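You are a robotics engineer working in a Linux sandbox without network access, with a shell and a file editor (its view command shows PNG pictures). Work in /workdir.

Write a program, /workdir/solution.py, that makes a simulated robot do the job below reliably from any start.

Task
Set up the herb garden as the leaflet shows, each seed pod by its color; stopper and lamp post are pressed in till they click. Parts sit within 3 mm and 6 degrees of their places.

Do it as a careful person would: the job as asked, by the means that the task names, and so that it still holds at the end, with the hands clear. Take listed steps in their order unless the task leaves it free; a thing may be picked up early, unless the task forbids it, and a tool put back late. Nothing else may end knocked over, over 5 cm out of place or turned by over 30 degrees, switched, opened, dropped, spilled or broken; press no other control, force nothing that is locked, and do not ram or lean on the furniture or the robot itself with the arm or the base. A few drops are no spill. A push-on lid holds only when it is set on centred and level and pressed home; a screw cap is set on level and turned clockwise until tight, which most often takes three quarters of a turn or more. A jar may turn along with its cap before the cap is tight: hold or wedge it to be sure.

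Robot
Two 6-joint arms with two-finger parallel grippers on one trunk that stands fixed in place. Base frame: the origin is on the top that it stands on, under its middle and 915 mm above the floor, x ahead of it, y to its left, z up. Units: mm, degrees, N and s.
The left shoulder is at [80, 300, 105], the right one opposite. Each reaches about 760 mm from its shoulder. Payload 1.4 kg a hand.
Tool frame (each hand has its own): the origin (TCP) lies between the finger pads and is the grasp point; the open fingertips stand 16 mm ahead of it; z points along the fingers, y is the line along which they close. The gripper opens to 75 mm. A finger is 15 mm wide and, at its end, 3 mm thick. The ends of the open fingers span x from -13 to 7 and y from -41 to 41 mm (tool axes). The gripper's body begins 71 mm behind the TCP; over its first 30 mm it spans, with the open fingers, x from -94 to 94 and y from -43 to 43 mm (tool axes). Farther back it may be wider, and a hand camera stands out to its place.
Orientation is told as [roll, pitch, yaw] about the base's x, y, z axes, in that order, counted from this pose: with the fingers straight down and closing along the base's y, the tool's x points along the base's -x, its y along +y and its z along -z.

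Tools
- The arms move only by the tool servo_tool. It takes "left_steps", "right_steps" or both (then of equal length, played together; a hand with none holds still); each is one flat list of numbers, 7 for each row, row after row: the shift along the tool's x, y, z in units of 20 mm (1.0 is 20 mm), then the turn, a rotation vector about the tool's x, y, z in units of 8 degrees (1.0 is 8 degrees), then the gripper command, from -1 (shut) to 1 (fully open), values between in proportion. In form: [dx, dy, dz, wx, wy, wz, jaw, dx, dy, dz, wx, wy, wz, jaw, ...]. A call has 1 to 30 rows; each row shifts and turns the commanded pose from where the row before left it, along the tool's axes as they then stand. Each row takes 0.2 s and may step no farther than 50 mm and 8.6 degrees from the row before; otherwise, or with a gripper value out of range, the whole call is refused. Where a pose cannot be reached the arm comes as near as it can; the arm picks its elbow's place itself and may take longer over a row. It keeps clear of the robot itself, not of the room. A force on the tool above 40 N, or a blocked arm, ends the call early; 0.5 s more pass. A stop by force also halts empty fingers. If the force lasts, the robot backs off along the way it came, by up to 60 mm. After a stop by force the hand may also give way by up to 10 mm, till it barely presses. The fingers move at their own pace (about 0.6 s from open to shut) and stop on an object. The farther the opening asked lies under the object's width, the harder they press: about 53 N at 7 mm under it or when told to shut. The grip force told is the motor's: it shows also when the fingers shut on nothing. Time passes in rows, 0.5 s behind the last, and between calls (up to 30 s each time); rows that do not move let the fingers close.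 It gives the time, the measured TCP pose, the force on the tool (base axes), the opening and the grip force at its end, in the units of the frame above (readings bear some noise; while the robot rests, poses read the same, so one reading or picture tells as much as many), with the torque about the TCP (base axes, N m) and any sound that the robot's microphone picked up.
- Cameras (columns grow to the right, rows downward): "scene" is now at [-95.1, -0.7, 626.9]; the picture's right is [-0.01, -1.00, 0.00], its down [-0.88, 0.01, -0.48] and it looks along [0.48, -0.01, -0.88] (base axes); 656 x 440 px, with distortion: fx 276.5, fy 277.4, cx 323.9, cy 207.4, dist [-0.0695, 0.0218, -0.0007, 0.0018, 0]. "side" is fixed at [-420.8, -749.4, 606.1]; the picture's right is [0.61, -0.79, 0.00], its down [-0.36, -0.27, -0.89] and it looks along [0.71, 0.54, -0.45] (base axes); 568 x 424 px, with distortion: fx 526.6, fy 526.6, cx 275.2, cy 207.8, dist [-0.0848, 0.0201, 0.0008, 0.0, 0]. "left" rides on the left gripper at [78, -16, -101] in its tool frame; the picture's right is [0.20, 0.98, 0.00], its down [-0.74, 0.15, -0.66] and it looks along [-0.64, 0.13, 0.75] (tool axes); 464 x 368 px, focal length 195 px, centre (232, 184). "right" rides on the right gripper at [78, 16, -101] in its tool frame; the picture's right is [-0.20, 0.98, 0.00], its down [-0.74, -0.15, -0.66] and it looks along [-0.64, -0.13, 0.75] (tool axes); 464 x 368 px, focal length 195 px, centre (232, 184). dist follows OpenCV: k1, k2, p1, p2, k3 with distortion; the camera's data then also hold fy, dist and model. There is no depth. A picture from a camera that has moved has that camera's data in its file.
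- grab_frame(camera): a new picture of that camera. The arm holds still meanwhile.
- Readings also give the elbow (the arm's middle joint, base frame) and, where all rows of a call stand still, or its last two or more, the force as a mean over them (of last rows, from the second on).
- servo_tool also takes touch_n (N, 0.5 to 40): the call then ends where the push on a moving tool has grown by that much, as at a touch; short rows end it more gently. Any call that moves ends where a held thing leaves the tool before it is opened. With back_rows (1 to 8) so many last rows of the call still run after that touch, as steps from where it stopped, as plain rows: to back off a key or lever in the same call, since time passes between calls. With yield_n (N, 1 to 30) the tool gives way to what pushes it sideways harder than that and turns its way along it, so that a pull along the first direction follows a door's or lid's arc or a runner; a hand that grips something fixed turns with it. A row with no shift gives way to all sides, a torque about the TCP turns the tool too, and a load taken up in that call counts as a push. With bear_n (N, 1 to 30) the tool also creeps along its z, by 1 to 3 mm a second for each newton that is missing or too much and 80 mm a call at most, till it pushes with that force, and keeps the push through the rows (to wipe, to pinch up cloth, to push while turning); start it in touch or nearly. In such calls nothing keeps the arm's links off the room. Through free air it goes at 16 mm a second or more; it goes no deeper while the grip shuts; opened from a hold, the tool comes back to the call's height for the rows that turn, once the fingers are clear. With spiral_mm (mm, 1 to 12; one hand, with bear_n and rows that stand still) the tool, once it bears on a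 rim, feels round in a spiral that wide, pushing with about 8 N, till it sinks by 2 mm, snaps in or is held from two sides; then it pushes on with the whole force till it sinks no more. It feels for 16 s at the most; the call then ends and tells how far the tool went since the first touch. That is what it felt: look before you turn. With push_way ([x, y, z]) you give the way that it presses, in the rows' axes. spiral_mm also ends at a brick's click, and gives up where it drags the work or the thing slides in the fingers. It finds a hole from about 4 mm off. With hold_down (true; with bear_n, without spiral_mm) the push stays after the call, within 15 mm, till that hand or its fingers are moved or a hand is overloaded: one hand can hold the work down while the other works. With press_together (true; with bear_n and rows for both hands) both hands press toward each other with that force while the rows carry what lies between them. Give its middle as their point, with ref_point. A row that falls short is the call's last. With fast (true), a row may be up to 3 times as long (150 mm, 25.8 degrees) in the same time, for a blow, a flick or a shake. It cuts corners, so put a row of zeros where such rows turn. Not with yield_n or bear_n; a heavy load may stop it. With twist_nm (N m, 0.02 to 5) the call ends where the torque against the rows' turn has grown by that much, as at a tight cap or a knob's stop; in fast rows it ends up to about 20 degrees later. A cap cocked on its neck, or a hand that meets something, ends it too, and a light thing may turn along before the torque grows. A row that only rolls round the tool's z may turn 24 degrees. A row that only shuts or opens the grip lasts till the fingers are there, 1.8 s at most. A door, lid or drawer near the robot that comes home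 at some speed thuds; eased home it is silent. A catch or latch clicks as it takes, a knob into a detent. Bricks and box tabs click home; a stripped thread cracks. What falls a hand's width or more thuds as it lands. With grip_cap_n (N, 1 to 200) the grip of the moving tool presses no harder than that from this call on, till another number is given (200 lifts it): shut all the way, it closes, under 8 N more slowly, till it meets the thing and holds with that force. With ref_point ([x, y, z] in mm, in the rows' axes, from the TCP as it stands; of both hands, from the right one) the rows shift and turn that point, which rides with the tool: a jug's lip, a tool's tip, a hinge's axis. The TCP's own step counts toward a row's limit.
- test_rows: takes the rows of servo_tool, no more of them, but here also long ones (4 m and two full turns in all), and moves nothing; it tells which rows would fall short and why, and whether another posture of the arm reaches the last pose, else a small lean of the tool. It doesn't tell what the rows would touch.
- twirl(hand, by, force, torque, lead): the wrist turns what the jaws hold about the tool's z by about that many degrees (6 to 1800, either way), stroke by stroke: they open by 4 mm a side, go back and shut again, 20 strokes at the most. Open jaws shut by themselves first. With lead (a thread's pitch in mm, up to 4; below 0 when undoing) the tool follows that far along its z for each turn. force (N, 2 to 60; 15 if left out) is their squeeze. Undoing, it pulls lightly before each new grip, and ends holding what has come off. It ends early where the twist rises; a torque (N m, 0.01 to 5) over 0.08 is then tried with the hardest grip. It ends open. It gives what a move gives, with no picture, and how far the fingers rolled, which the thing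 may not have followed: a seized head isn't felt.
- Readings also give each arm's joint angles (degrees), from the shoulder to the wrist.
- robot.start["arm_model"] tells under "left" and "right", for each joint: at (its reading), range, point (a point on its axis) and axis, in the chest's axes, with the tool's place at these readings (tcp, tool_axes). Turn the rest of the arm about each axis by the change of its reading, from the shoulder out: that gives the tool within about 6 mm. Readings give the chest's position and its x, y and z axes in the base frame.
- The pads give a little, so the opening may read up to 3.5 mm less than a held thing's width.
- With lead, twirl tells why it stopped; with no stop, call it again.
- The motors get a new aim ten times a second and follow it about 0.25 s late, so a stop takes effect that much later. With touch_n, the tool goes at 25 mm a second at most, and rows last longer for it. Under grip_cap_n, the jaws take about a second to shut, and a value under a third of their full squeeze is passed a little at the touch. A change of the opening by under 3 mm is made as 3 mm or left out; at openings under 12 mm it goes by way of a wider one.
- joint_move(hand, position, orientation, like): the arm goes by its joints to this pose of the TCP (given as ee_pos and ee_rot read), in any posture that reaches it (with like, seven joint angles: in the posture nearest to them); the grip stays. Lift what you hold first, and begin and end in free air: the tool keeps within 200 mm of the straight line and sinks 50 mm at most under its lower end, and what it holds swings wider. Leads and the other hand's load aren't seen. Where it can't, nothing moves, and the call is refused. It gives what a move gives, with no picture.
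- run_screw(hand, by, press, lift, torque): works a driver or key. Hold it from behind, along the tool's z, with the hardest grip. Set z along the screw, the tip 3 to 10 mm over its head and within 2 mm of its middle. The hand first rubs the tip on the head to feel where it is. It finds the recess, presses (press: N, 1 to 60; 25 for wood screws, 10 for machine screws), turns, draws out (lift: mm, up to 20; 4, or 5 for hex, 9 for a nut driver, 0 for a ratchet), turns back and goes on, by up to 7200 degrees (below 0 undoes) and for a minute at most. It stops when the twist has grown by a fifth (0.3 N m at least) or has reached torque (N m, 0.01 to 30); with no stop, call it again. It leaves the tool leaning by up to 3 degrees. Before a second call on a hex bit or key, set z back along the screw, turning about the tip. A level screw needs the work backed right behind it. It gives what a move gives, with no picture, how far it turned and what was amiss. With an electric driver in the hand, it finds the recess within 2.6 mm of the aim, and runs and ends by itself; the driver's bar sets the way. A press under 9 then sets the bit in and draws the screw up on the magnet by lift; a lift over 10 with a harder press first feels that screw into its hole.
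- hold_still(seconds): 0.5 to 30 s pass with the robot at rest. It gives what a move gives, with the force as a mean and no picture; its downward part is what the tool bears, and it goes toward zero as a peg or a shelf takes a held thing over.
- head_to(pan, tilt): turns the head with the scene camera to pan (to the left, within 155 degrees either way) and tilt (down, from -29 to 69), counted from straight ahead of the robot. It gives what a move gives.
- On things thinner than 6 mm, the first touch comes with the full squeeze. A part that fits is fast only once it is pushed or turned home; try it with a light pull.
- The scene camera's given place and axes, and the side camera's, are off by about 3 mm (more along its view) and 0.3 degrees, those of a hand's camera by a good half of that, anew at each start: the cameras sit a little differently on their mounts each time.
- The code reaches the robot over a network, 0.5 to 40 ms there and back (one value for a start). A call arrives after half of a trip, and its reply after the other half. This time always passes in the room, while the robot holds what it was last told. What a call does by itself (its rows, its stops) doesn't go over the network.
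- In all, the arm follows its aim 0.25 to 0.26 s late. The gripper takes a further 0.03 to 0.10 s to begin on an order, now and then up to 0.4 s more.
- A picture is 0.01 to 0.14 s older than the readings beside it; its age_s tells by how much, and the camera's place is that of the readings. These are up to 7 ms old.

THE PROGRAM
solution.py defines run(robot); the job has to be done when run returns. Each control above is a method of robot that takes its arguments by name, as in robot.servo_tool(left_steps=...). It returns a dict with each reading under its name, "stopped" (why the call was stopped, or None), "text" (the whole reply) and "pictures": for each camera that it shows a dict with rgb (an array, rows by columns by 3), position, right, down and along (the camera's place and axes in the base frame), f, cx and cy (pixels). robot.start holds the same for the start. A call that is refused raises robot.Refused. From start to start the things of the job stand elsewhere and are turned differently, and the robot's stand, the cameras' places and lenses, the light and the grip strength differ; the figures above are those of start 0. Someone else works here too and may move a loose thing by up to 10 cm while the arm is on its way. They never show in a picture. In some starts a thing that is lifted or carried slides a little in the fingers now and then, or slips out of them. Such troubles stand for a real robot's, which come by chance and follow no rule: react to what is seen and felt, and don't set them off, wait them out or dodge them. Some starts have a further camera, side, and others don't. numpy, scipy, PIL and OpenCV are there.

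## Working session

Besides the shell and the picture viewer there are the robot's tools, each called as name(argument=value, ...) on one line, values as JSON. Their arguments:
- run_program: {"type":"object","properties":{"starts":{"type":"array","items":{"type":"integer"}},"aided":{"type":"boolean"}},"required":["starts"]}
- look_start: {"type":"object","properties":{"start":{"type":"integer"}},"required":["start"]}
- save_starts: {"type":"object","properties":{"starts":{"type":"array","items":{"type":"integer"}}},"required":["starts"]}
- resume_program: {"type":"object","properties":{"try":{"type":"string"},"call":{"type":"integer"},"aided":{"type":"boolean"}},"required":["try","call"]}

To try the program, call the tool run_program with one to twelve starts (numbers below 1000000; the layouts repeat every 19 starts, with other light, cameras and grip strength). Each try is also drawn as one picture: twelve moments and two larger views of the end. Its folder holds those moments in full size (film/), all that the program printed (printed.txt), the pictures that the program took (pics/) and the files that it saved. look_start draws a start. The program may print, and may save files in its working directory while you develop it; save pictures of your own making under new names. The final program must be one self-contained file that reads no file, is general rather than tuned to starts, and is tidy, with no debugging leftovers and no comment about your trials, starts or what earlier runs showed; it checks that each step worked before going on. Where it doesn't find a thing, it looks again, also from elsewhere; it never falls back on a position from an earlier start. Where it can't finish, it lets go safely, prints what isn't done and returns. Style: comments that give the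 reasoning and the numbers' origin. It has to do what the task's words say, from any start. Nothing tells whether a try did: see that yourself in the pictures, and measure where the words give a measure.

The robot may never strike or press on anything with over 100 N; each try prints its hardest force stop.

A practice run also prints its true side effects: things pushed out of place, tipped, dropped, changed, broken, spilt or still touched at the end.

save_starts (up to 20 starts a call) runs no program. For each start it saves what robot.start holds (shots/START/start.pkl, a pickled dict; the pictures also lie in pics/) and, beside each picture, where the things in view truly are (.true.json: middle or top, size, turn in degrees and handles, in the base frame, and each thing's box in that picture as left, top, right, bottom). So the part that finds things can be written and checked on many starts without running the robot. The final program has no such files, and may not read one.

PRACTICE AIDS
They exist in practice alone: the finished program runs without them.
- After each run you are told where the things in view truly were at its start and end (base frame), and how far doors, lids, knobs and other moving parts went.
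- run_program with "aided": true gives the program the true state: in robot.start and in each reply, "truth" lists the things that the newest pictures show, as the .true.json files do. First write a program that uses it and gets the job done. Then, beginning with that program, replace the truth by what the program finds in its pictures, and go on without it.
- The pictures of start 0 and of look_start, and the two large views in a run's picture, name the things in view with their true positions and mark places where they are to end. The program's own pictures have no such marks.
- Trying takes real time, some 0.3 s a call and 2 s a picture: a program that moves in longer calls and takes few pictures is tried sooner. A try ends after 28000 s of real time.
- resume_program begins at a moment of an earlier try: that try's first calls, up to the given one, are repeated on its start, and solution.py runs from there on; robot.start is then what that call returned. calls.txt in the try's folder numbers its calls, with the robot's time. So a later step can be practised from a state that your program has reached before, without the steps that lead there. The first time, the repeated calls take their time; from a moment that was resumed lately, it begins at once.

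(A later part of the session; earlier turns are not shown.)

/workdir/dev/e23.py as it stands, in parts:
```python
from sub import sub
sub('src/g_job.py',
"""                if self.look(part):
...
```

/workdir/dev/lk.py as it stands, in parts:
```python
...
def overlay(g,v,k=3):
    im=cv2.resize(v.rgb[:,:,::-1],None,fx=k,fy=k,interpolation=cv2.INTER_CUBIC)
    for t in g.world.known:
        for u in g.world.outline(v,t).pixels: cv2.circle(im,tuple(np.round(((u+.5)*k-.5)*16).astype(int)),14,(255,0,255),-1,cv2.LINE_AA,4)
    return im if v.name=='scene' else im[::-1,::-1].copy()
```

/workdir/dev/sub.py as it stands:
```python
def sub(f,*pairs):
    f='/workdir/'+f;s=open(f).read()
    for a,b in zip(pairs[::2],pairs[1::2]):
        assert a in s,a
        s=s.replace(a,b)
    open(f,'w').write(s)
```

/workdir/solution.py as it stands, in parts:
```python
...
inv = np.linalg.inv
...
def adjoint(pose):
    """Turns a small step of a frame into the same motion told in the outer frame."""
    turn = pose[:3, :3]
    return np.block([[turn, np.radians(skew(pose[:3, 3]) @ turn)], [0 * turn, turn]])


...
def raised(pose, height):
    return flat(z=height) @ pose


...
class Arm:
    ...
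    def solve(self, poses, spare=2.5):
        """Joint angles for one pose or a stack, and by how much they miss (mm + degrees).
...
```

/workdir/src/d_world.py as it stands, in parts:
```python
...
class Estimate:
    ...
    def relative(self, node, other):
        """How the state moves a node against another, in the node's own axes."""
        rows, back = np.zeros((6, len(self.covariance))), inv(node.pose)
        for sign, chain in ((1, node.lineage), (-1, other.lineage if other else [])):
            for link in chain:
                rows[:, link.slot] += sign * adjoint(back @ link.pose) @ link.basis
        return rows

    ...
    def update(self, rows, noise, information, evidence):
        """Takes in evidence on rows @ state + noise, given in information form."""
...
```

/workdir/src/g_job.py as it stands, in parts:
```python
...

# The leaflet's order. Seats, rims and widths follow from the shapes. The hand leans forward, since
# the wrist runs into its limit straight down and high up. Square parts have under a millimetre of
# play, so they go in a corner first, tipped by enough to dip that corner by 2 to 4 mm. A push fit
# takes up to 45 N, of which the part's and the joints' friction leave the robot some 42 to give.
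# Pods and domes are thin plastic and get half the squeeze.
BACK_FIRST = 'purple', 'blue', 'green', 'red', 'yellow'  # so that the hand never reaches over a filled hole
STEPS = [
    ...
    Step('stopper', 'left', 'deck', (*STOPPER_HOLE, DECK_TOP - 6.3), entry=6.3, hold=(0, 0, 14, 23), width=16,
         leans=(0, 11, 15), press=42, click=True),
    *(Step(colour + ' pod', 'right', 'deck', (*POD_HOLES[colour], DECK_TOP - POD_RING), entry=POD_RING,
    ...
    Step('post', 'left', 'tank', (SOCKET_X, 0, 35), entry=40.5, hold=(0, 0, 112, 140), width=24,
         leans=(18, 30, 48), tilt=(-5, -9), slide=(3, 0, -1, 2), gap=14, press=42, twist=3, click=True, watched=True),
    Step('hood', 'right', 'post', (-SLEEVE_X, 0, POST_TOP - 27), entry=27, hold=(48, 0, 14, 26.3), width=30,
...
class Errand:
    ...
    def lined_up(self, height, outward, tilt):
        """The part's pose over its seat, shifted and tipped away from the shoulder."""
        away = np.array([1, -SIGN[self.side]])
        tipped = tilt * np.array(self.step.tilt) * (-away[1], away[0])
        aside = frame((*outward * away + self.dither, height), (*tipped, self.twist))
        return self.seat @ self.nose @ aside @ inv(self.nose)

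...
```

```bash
                raise Trouble('it has slid in the fingers')
        raise Trouble('it does not go in')

    def put_back(self):
        """Sets the held part down where it came from, and again if it stays high on something."""
        part, over_home = self.part, length((self.part.place - self.part.home[:3, 3])[:2]) < 15
        for _ in range(5):
            if not over_home:
                self.gardener.make_room(self.side)
                self.gardener.travel(self.side, raised(part.home, 35) @ inv(part.local))
                self.look()
            self.glide(part.home @ inv(part.local), step=2, push=0)
            if part.place[2] < part.home[2, 3] + 8:
                return
            over_home = False

    def abandon(self):
        """Frees the hand after a trouble, and notes where the part is likely to be."""
        part, world = self.part, self.world
        if self.arm.holding:
            self.put_back()
        if part.parent is world.hands[self.side]:
            pose = flat(*part.place[:2], TRAY_TOP, yaw_of(part.pose))
            world.put(part, None, pose, spreads(3, .3, .1, 0 if part.round else 3))
            part.located = length((part.place - part.home[:3, 3])[:2]) < 15  # else it has fallen on the way
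        part.slack = None
        self.let_go()


class Dropping(Errand):
    """Lets a dome go inside its pod's rim, just short of the floor. From higher it bounces; pressed, it springs."""

    # The ways in which a dome comes to rest over its seat, as measured in close-up pictures:
    # upright within its play, or leaning any way round with one side on the rim.
    UPRIGHT = [flat(x, y, -.7) for x in (-.8, 0, .8) for y in (-.8, 0, .8)]
    RESTS = UPRIGHT + [flat(yaw=way) @ frame((-back, 0, height), (0, tilt, 0)) @ flat(yaw=-way)
                       for tilt, back, height in ((19, 3.8, 2.8), (23, 4.7, 3.2), (46, 1, 5.9))
                       for way in range(0, 360, 20)]

    @property
    def hangs(self):
        """Whether the dome would go in. The rim's chamfer catches it from 3 mm off; half of that is kept in hand."""
        return length(self.offset[:2]) < 1.4 and self.offset[2] < self.step.entry + 3

    def lift(self):
        leaning = self.part.parent is self.base
        super().lift()
        if leaning:  # its tilt in the fingers is hard to see, so it is set down and gripped anew
            raise Trouble('it has to be stood upright first')

    def insert(self):
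        """Steers the dome over the rim without touching it, and on into it. Returns whether it is in."""
        self.carry(False)
        self.glide(self.over(self.step.entry + 10), step=3)
        if not self.look_again():
            return False
        self.show('seen')
        for height in (6, 4, 2.5, *[1.5] * 9):
            self.glide(self.over(self.step.entry + height), step=1.5)
            if self.hangs:
                if not self.look_again():
                    return False
                self.show('hangs')
                if self.hangs:
                    return self.sink()
        self.show('ASTRAY')
        return False

    def sink(self):
        """Lowers the dome past the rim's chamfer. Returns whether it has got there."""
        for _ in range(3):
            self.glide(self.over(1.5), step=1.5, push=0)
            if self.offset[2] < 3.5:
                self.show('IN')
                return True
        self.show('BLOCKED')
        return False

    def let_go(self):
        """Leaves the open fingers round the dome for a moment, as it may set the light pod rattling."""
        self.arm.grip(self.opening)
        self.gardener.robot.hold_still(seconds=2)
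        self.glide(raised(self.hand, self.clear), step=4)

    def sits(self):
        """Tries all rests on the pictures. A lean toward a camera hardly shows, so in doubt the hands take turns."""
        gardener, part, sums = self.gardener, self.part, 0
        for side, distance in ((self.side, 0), (OTHER[self.side], 130), (self.side, 130), (OTHER[self.side], 180)):
            self.settle()
            if distance:
                gardener.make_room(side)
                self.watch(side, distance)
            part.located = False  # so that it does not sway the fit of its pod
            view = gardener.look(side)
            sums += self.world.rate(view, part, self.seat @ self.RESTS)
            scores = sums[:, 0] / sums[:, 1].clip(20)
            upright, leaning = scores[:len(self.UPRIGHT)].max(), scores[len(self.UPRIGHT):].max()
            note('   poll %s upright %.2f leaning %.2f tilt %.0f' % (side, upright, leaning, tilt_of(self.RESTS[scores.argmax()])))
            self.show('polled')
            # A clear lead settles it, but a dome is only taken out again on the word of two views.
            if abs(upright - leaning) > .08 and scores.max() > .45 and (upright > leaning or distance):
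                break
        self.settle()
        part.local = part.local @ self.RESTS[scores.argmax()]
        return upright > max(leaning, CLEAR)


class Turning(Errand):
    """Turns the empty tank on the counter by its left wall, so that both wrists can work high above it."""

    def best_turn(self):
        """The least turn that brings post and hood within easy reach; 30 degrees would be too much."""
        turns = np.arange(-26, 27, 2)
        costs = abs(turns) / 10
        # The hands' poses in the tank's frame, when they hold the post and the hood over their seats.
        hands = {'left': hand_pose((SOCKET_X, 0, 235), 0, 33), 'right': hand_pose((26, 0, 275), 0, 45)}
        for side, hand in hands.items():
            costs += self.gardener.strain(side, np.array([self.part.pose @ flat(yaw=turn) @ hand for turn in turns]))
        note('   turn %.0f by %d cost %.1f from %.1f' % (yaw_of(self.part.pose), turns[costs.argmin()], costs.min(), costs[13]))
        return turns[costs.argmin()]

    def run(self):
        """Turns the tank about its middle if that is of use, and looks where it has got to."""
        if abs(self.best_turn()) < 3:
            return
        self.gardener.make_room(self.side)
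        self.grasp()
        tank, grip = self.part.pose, inv(self.part.pose) @ self.hand
        self.glide(*(tank @ flat(yaw=turn) @ grip for turn in np.linspace(0, self.best_turn(), 6)[1:]), step=3)
        turned = flat(*tank[:2, 3], 0, yaw_of(self.hand @ inv(grip)))
        self.world.put(self.part, None, turned, spreads(4, .1, .1, 3))
        self.let_go()
        if not self.sees_part():
            next(self.gardener.sightings(self.side, self.part, tank[:3, 3]))
        self.show('turned')


def persist(errand):
    """Makes errands and runs them till one works."""
    attempt = None
    for _ in range(7):
        try:
            if attempt:
                attempt.abandon()
            attempt = errand()
            return attempt.run()
        except Trouble as trouble:
            print('Trouble with the %s: %s' % (attempt.step.part, trouble))
            note('!! TROUBLE', trouble)
    attempt.abandon()
    raise Trouble('seven attempts failed')


def work(gardener):
    """Does the steps in their order."""
    for step in STEPS[len(gardener.done):]:
        checkpoint(gardener)
        note('==', step.part, step.base)
        if step.part == 'deck':  # the last chance to take the tank by its wall
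            persist(functools.partial(Turning, gardener, TURN))
        persist(functools.partial(Dropping if step.part == 'dome' else Errand, gardener, step))


def run(robot):
    """Does the job, or as much of it as works, and leaves the hands clear."""
    gardener = Gardener(robot)
    try:
        gardener.survey()
        work(gardener)
    except (Trouble, robot.Refused) as trouble:
        left = ', '.join(step.part for step in STEPS if step not in gardener.done)
        print('Stopped, as %s. Not done: %s.' % (trouble, left))
    for side in SIGN:
        gardener.retire(side)
E
cat > /tmp/e.py <<'E'
from sub import sub
sub('src/f_gardener.py',
'''        arrived = self.arms[side].follow(path, push)
''','''        arrived = self.arms[side].follow(path, push)
        self.world.follow_arms()
''',
'''        arrived = arm.follow(min(plans, key=lambda plan: plan[0])[1])
''','''        arrived = arm.follow(min(plans, key=lambda plan: plan[0])[1])
        self.world.follow_arms()
''')
E
PYTHONPATH=/workdir/dev:$PYTHONPATH python /tmp/e.py && python build.py final && awk 'length>120{print FNR": "length": "$0}' solution.py; python - <<'E'
import ast,glob,difflib,re
def norm(d):
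    s=''.join(open(f).read() for f in sorted(glob.glob(d+'/[a-z]_*.py')))
    s=''.join(l for l in s.splitlines(True) if not re.match(r'\s*(note|checkpoint|self\.show)\(',l))
    t=ast.parse(s)
    for n in ast.walk(t):
        if isinstance(n,(ast.FunctionDef,ast.ClassDef,ast.Module)) and ast.get_docstring(n): n.body=n.body[1:] or [ast.Pass()]
    return ast.unparse(t).split('\n')
for l in difflib.unified_diff(norm('/workdir/src_047'),norm('/workdir/src'),lineterm='',n=0):
    if l[:2]!='@@' and 'Step(' not in l: print(l[:210])
E
```

```text
1921 lines
592: 121:         self.update(adjoint(inv(mark)) @ self.relative(node, other), np.zeros((6, 6)), information, information @ offset)
778: 124:                 steps = (prior @ np.linalg.solve(np.eye(len(prior)) + information @ prior, evidence.ravel())).reshape(-1, 7)
1459: 121:                 (self.seat, self.lined_up(min(step.entry, 40) + 10, 0, 0), [part] + [self.base] * (step.base != 'tank'))]
--- 
+++ 
-def tilt_of(pose):
-    return np.degrees(np.arccos(np.clip(pose[2, 2], -1, 1)))
-
-def wrap(angle, period=360):
-    return (angle + period / 2) % period - period / 2
+def wrap(angle):
+    return (angle + 180) % 360 - 180
-TANK_FLOOR, TANK_TOP, CRADLE_X, SOCKET_X = (8, 76, 30, 82.3)
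-DECK_TOP, POD_RING, POD_FLOOR, POD_TOP, POST_TOP = (5, 33.2, 40, 47, 190)
-SLEEVE_X = 104.8
+TANK_FLOOR, TANK_TOP, DECK_TOP, POST_TOP = (8, 76, 5, 190)
+CRADLE_X, SOCKET_X, SLEEVE_X = (30, 82.3, 104.8)
+POD_RING, POD_FLOOR, POD_TOP = (33.2, 40, 47)
-TONES = {'white': (0, -0.09, -0.14), 'black': (-1.2, -0.05, -0.12), 'slate': (-0.6, -0.06, -0.12), 'steel': (-0.2, -0.02, -0.1), 'glass': (-0.2, -0.02, -0.1), 'mat': (-0.3, -0.19, -0.03), 'wood': (-0.32, 0.22,
+TONES = {'white': (0, -0.09, -0.14), 'black': (-1.2, -0.05, -0.12), 'slate': (-0.6, -0.06, -0.12), 'glass': (-0.2, -0.02, -0.1), 'mat': (-0.3, -0.19, -0.03), 'wood': (-0.32, 0.22, 0.32), 'teal': (-0.63, -0.73,
+CHANCE, FAINT, CLEAR = (0.2, 0.25, 0.35)
-        self.rgb = picture['rgb']
-        self.size = np.array(self.rgb.shape[1::-1])
-        logs = np.log(blurred(self.rgb.astype(np.float32), 0.6) + 25)
+        self.size = np.array(picture['rgb'].shape[1::-1])
+        logs = np.log(blurred(picture['rgb'].astype(np.float32), 0.6) + 25)
-        self.counter = None
+        self.name = self.camera = self.counter = None
-        return fits.prod(1).sum() / count - 0.2 - 0.7 / np.sqrt(count)
+        return fits.prod(1).sum() / count - CHANCE - 0.7 / np.sqrt(count)
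+TRAYS = ('mat', 'board')
-        stride = 1 + sum((len(line.points) for line in lines)) // 400
-        for name, height in (('mat', TRAY_TOP), ('board', TRAY_TOP)):
-            tray = self[name]
-            if tray.located:
-                heights[tray.blocks[0].distance(at(inv(tray.pose), np.c_[places[:, :2], 3 + 0 * heights])) < 0] = height
+        for tray in self.known:
+            if tray.name in TRAYS:
+                within = at(inv(tray.pose), np.c_[places[:, :2], 3 + 0 * heights])
+                heights[tray.blocks[0].distance(within) < 0] = TRAY_TOP
-        others = [other for other in self.known if thing not in other.lineage and other.name not in BESIDE and (other.parent not in self.hands.values())]
+        others = [other for other in self.known if thing not in other.lineage and other.name not in TRAYS and (other.parent not in self.hands.values())]
-            feet = np.c_[tries[:, :2], self.support(tries) * (thing.name not in ('mat', 'board'))]
+            feet = np.c_[tries[:, :2], self.support(tries) * (thing.name not in TRAYS)]
-                keep &= other.blocks[0].distance(at(inv(other.pose), feet) * (1, 1, 0) + (0, 0, other.blocks[0].top)) > 6
+                body = other.blocks[0]
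+                keep &= body.distance(at(inv(other.pose), feet) * (1, 1, 0) + body.top * UP) > 6
-            scores = np.zeros(len(tries))
-            _, groups = np.unique(np.round(tries / (0.25 * scale * view.focal[0], 0.25 * scale * view.focal[0], 20)), axis=0, return_inverse=True)
+            scores, near = (np.zeros(len(tries)), scale * view.focal[0] / 4)
+            _, groups = np.unique(np.round(tries / (near, near, 20)), axis=0, return_inverse=True)
-                points = at(back, np.stack(np.broadcast_arrays(spin.real, spin.imag, line.points[:, 2]), -1) + feet[chosen, None])
-                scores[chosen] = view.likeness(line, view.pixels(points), blur) * view.shows(points) @ line.weights / line.weights.sum()
+                turned = np.stack(np.broadcast_arrays(spin.real, spin.imag, line.points[:, 2]), -1)
+                points = at(back, turned + feet[chosen, None])
+                likeness = view.likeness(line, view.pixels(points), blur) * view.shows(points)
+                scores[chosen] = likeness @ line.weights / line.weights.sum()
-FAINT, CLEAR = (0.25, 0.35)
-BESIDE = ('mat', 'board')
-        self.force = np.array(reply.get(self.side + '_mean force', reply[self.side + '_contact_force']))
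-            self.take(self.robot.joint_move(hand=self.side, position=self.aim[:3, 3].tolist(), orientation=turn.tolist()))
+            place = self.aim[:3, 3].tolist()
+            self.take(self.robot.joint_move(hand=self.side, position=place, orientation=turn.tolist()))
+HEAD_TILT = 52
+AHEAD = np.array([300.0, 0, 0])
-    pairs = {tuple(sorted(pair)) for face in ConvexHull(corners).simplices for pair in itertools.combinations(face, 2)}
+    faces = ConvexHull(corners).simplices
+    pairs = {tuple(sorted(pair)) for face in faces for pair in itertools.combinations(face, 2)}
-        way = point - self.world.cameras['scene'].place * UP
-        self.robot.head_to(pan=float(np.clip(np.degrees(np.arctan2(way[1], way[0] + 150)), -60, 60)), tilt=52)
+        pan = np.clip(np.degrees(np.arctan2(point[1], point[0] + 150)), -60, 60)
+        self.robot.head_to(pan=float(pan), tilt=HEAD_TILT)
-                self.robot.head_to(pan=pan * SIGN[side], tilt=52)
+                self.robot.head_to(pan=pan * SIGN[side], tilt=HEAD_TILT)
-                    self.spot(view, world['tank'], (300, 0, 0), 300)
-                if self.spot(view, tray, (300, 380 * SIGN[side], 0), 300):
+                    self.spot(view, world['tank'], AHEAD, 300)
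+                if self.spot(view, tray, AHEAD + (0, 380 * SIGN[side], 0), 300):
-                    world.put(thing, tray, flat(*STANDS[thing.name], TRAY_TOP), spreads(0.5, 0.3, 0.5, 0 if thing.round else 1))
+                    play = spreads(0.5, 0.3, 0.5, 0 if thing.round else 1)
+                    world.put(thing, tray, flat(*STANDS[thing.name], TRAY_TOP), play)
-            next(self.sightings('left', world['tank'], np.array([300.0, 0, 0])))
+            next(self.sightings('left', world['tank'], AHEAD))
-        return self.world.joints_for(side, np.array([start @ nudge(way * (i + 1) / count) for i in range(count)]))[0]
+        poses = np.array([start @ nudge(way * (i + 1) / count) for i in range(count)])
+        return self.world.joints_for(side, poses)[0]
-        arrived = self.arms[side].follow(np.vstack([self.line(side, a, b, step) for a, b in zip(poses, poses[1:])]), push)
+        path = np.vstack([self.line(side, a, b, step) for a, b in zip(poses, poses[1:])])
+        arrived = self.arms[side].follow(path, push)
+        self.world.follow_arms()
+        self.world.follow_arms()
-        costs = self.strain(side, poses) + (30 - room).clip(0) + (at(poses, points)[..., 0].max(1) - BACK).clip(0) + ranges / 20
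-        costs += abs(np.degrees(np.arcsin((at(poses, self.world.mounts[side][:3, 3]) - point)[:, 2] / ranges)) - dip) / 3
+        overreach = (at(poses, points)[..., 0].max(1) - BACK).clip(0)
+        dips = np.degrees(np.arcsin((at(poses, self.world.mounts[side][:3, 3]) - point)[:, 2] / ranges))
+        costs = self.strain(side, poses) + (30 - room).clip(0) + overreach + ranges / 20 + abs(dips - dip) / 3
-                    if lowest < TRAY_TOP or not self.glide(side, [goal], 2, 0) or self.hand(side)[2, 3] > goal[2, 3] + 5:
+                    if lowest < TRAY_TOP or not self.glide(side, [goal], 2, 0):
+                        break
+                    if self.hand(side)[2, 3] > goal[2, 3] + 5:
-    squeeze: float
+    squeeze: float = 50
-        parts = [thing for thing in self.world.things if thing.name == step.part]
-        self.part = max(parts, key=lambda thing: (thing.parent is self.base, thing.parent is None, thing.located, thing.place[1]))
+        self.part = max((thing for thing in self.world.things if thing.name == step.part), key=lambda part: (part.parent is self.base, part.parent is None, part.located, part.place[1]))
-        self.grip, self.spin, self.twist, self.dither = (None, 0, 0, np.zeros(2))
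+        self.grip, self.spin = (None, 0)
+        self.misses, self.twist, self.dither = (0, 0, np.zeros(2))
+        ends = [(part.pose, raised(part.pose, 30), [part]), (self.seat, self.lined_up(min(step.entry, 40) + 10, 0, 0), [part] + [self.base] * (step.base != 'tank'))]
-        for pose, above, apart in ((part.pose, raised(part.pose, 30), [part]), (self.seat, self.lined_up(min(step.entry, 40) + 10, 0, 0), [part, self.base] if step.base != 'tank' else [part])):
+        for pose, above, apart in ends:
-        costs[0] += ((reach[..., 0] - BACK).clip(0) * (reach[..., 2] < 200)).max(-1) / 4 + abs(holds - (best, 0)).sum(1)[:, None] / 5
+        overreach = ((reach[..., 0] - BACK).clip(0) * (reach[..., 2] < 200)).max(-1)
+        costs[0] += overreach / 4 + abs(holds - (best, 0)).sum(1)[:, None] / 5
-        world.loosen(part, np.array([0.4, 2, 0.1, 0.3, 0.3, 0 if part.round else 2]), inv(part.pose) @ flat(*part.place, yaw_of(self.hand)))
+        pushed = np.array([0.4, 2, 0.1, 0.3, 0.3, 0 if part.round else 2])
+        world.loosen(part, pushed, inv(part.pose) @ flat(*part.place, yaw_of(self.hand)))
-        aside = frame((*outward * away + self.dither, height), (*tilt * np.array(self.step.tilt) * (-away[1], away[0]), self.twist))
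+        tipped = tilt * np.array(self.step.tilt) * (-away[1], away[0])
+        aside = frame((*outward * away + self.dither, height), (*tipped, self.twist))
-        sums = sum((self.world.rate(view, self.part, [self.part.pose @ flat(z=z) for z in shifts]) for view in views))
+        poses = [self.part.pose @ flat(z=shift) for shift in shifts]
+        sums = sum((self.world.rate(view, self.part, poses) for view in views))
+    def dip(self):
+        over, entry, (short, level, outward, down) = (self.over, self.step.entry, self.step.slide)
+        self.glide(over(entry + level, short, 1), step=1.5, push=0)
+        self.glide(over(entry + level - 0.5, short, 1), step=0.2, push=self.force(0, down))
+        self.glide(over(entry + level - 1, 0, 1), step=0.6, push=self.force(outward, down))
+        if length(self.offset[:2]) > 10:
+            return False
+        self.glide(over(max(min(self.offset[2], entry) - 7, 0)), step=1, push=self.force(outward / 2, down))
+        return length(self.offset[:2]) < 12
+
-        over, entry, (short, level, outward, down) = (self.over, self.step.entry, self.step.slide)
+        entry, (short, level) = (self.step.entry, self.step.slide[:2])
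-        self.glide(over(entry + level + 12, short, 1), step=3)
+        self.glide(self.over(entry + level + 12, short, 1), step=3)
-        if any(self.step.tilt):
-            self.glide(over(entry + level, short, 1), step=1.5, push=0)
-            self.glide(over(entry + level - 0.5, short, 1), step=0.2, push=self.force(0, down))
-            self.glide(over(entry + level - 1, 0, 1), step=0.6, push=self.force(outward, down))
-            if length(self.offset[:2]) > 10:
-                return False
-            self.glide(over(max(min(self.offset[2], entry) - 7, 0)), step=1, push=self.force(outward / 2, down))
-            if length(self.offset[:2]) > 12:
-                return False
-        self.glide(over(entry - depth), step=1.5, push=0)
+        if any(self.step.tilt) and (not self.dip()):
+            return False
+        self.glide(self.over(entry - depth), step=1.5, push=0)
-        self.world.constrain(self.part, self.base, self.nose, inv(self.base.pose) @ self.seat @ self.nose, spreads(1.5, 1000.0, 1000.0, 1000.0))
+        rim = inv(self.base.pose) @ self.seat @ self.nose
+        self.world.constrain(self.part, self.base, self.nose, rim, spreads(1.5, 1000.0, 1000.0, 1000.0))
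-        for self.twist in self.twist + self.step.twist * np.array([1, -1, 0]):
+        for twist in self.twist + self.step.twist * np.array([1, -1, 0]):
+            self.twist = twist
-        while force < self.step.press and (not self.arm.clicked) and (length(self.offset[:2]) < 16) and (self.offset[2] > -14):
+        while force < self.step.press and (not self.arm.clicked):
+            if length(self.offset[:2]) > 16 or self.offset[2] < -14:
+                break
-    def insert(self, misses):
-        self.twist, self.dither = (0, self.world.random.normal(size=2) * 0.9 * (misses > 2))
-        self.carry(self.step.watched or misses > 1)
+    def insert(self):
+        self.twist, self.dither = (0, self.world.random.normal(size=2) * 0.9 * (self.misses > 2))
+        self.carry(self.step.watched or self.misses > 1)
-        for misses in range(12 if standing else 5):
-            if self.insert(misses):
-                self.release()
-                self.gardener.done.add(self.step)
-                return
+        while self.misses < (12 if standing else 5):
+            try:
+                if self.insert():
+                    self.release()
+                    self.gardener.done.add(self.step)
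+                    return
+            except Trouble:
+                if not (standing and self.arm.holding):
+                    raise
+            self.misses += 1
-            slid = six(self.part.local @ self.grip)
-            if not standing and length(slid[:3]) > 7:
+            if not standing and length(six(self.part.local @ self.grip)[:3]) > 7:
+
+    def put_back(self):
+        part, over_home = (self.part, length((self.part.place - self.part.home[:3, 3])[:2]) < 15)
+        for _ in range(5):
+            if not over_home:
+                self.gardener.make_room(self.side)
+                self.gardener.travel(self.side, raised(part.home, 35) @ inv(part.local))
+                self.look()
+            self.glide(part.home @ inv(part.local), step=2, push=0)
+            if part.place[2] < part.home[2, 3] + 8:
+                return
+            over_home = False
-            if length((part.place - part.home[:3, 3])[:2]) > 15:
-                self.gardener.make_room(self.side)
-                self.gardener.travel(self.side, raised(part.home, 35) @ inv(part.local))
-                self.look()
-            self.glide(part.home @ inv(part.local), step=2)
+            self.put_back()
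-            world.put(part, None, flat(*part.place[:2], TRAY_TOP, yaw_of(part.pose)), spreads(3, 0.3, 0.1, 0 if part.round else 3))
+            pose = flat(*part.place[:2], TRAY_TOP, yaw_of(part.pose))
+            world.put(part, None, pose, spreads(3, 0.3, 0.1, 0 if part.round else 3))
-    def insert(self, misses):
+    def insert(self):
-        for side, hand in (('left', hand_pose((SOCKET_X, 0, 235), 0, 33)), ('right', hand_pose((26, 0, 275), 0, 45))):
+        hands = {'left': hand_pose((SOCKET_X, 0, 235), 0, 33), 'right': hand_pose((26, 0, 275), 0, 45)}
+        for side, hand in hands.items():
-        print('Stopped, as %s. Not done: %s.' % (trouble, ', '.join((step.part for step in STEPS if step not in gardener.done))))
+        left = ', '.join((step.part for step in STEPS if step not in gardener.done))
+        print('Stopped, as %s. Not done: %s.' % (trouble, left))
```

```bash
cd /workdir; cat > /tmp/e.py <<'E'
from sub import sub
sub('src/d_world.py',
'''        self.update(adjoint(inv(mark)) @ self.relative(node, other), np.zeros((6, 6)), information, information @ offset)
''','''        rows = adjoint(inv(mark)) @ self.relative(node, other)
        self.update(rows, np.zeros((6, 6)), information, information @ offset)
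''',
'''                steps = (prior @ np.linalg.solve(np.eye(len(prior)) + information @ prior, evidence.ravel())).reshape(-1, 7)
''','''                steps = prior @ np.linalg.solve(np.eye(len(prior)) + information @ prior, evidence.ravel())
                steps = steps.reshape(-1, 7)
''')
sub('src/g_job.py',
'''        ends = [(part.pose, raised(part.pose, 30), [part]),
                (self.seat, self.lined_up(min(step.entry, 40) + 10, 0, 0), [part] + [self.base] * (step.base != 'tank'))]
        costs = []
        for pose, above, apart in ends:
''','''        hovering, costs = self.lined_up(min(step.entry, 40) + 10, 0, 0), []
        for pose, above, apart in ((part.pose, raised(part.pose, 30), [part]),
                                   (self.seat, hovering, [part] if step.base == 'tank' else [part, self.base])):
''',
'''# The leaflet's order. Seats, rims and widths follow from the shapes. The hand leans forward, since
# the wrist runs into its limit straight down and high up. Square parts have under a millimetre of
# play, so they go in a corner first, tipped by enough to dip that corner by 2 to 4 mm. A push fit
# takes up to 45 N, of which the part's and the joints' friction leave the robot some 42 to give.
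# Pods and domes are thin plastic and get half the squeeze.
''','''# The leaflet's order. Seats, rims and widths follow from the shapes. The hand leans forward, since
# the wrist runs into its limit when it points straight down from high up. Square parts have about a
# millimetre of play, so they go in corner first, tipped till it is some 4 mm or more below the
# opposite one. A push fit takes up to 45 N. Pods and domes are thin plastic and get half the squeeze.
''',
'''press=42, click=True),''','''press=45, click=True),''','''press=42, twist=3''','''press=45, twist=3''')
E
PYTHONPATH=/workdir/dev:$PYTHONPATH python /tmp/e.py && python build.py final && awk 'length>120{print FNR": "length": "$0}' solution.py; sed -i 's/v.rgb\[:,:,::-1\]/v.rgb[:,:,::-1]/' dev/lk.py; python build.py
```

```text
1921 lines
2042 lines
```

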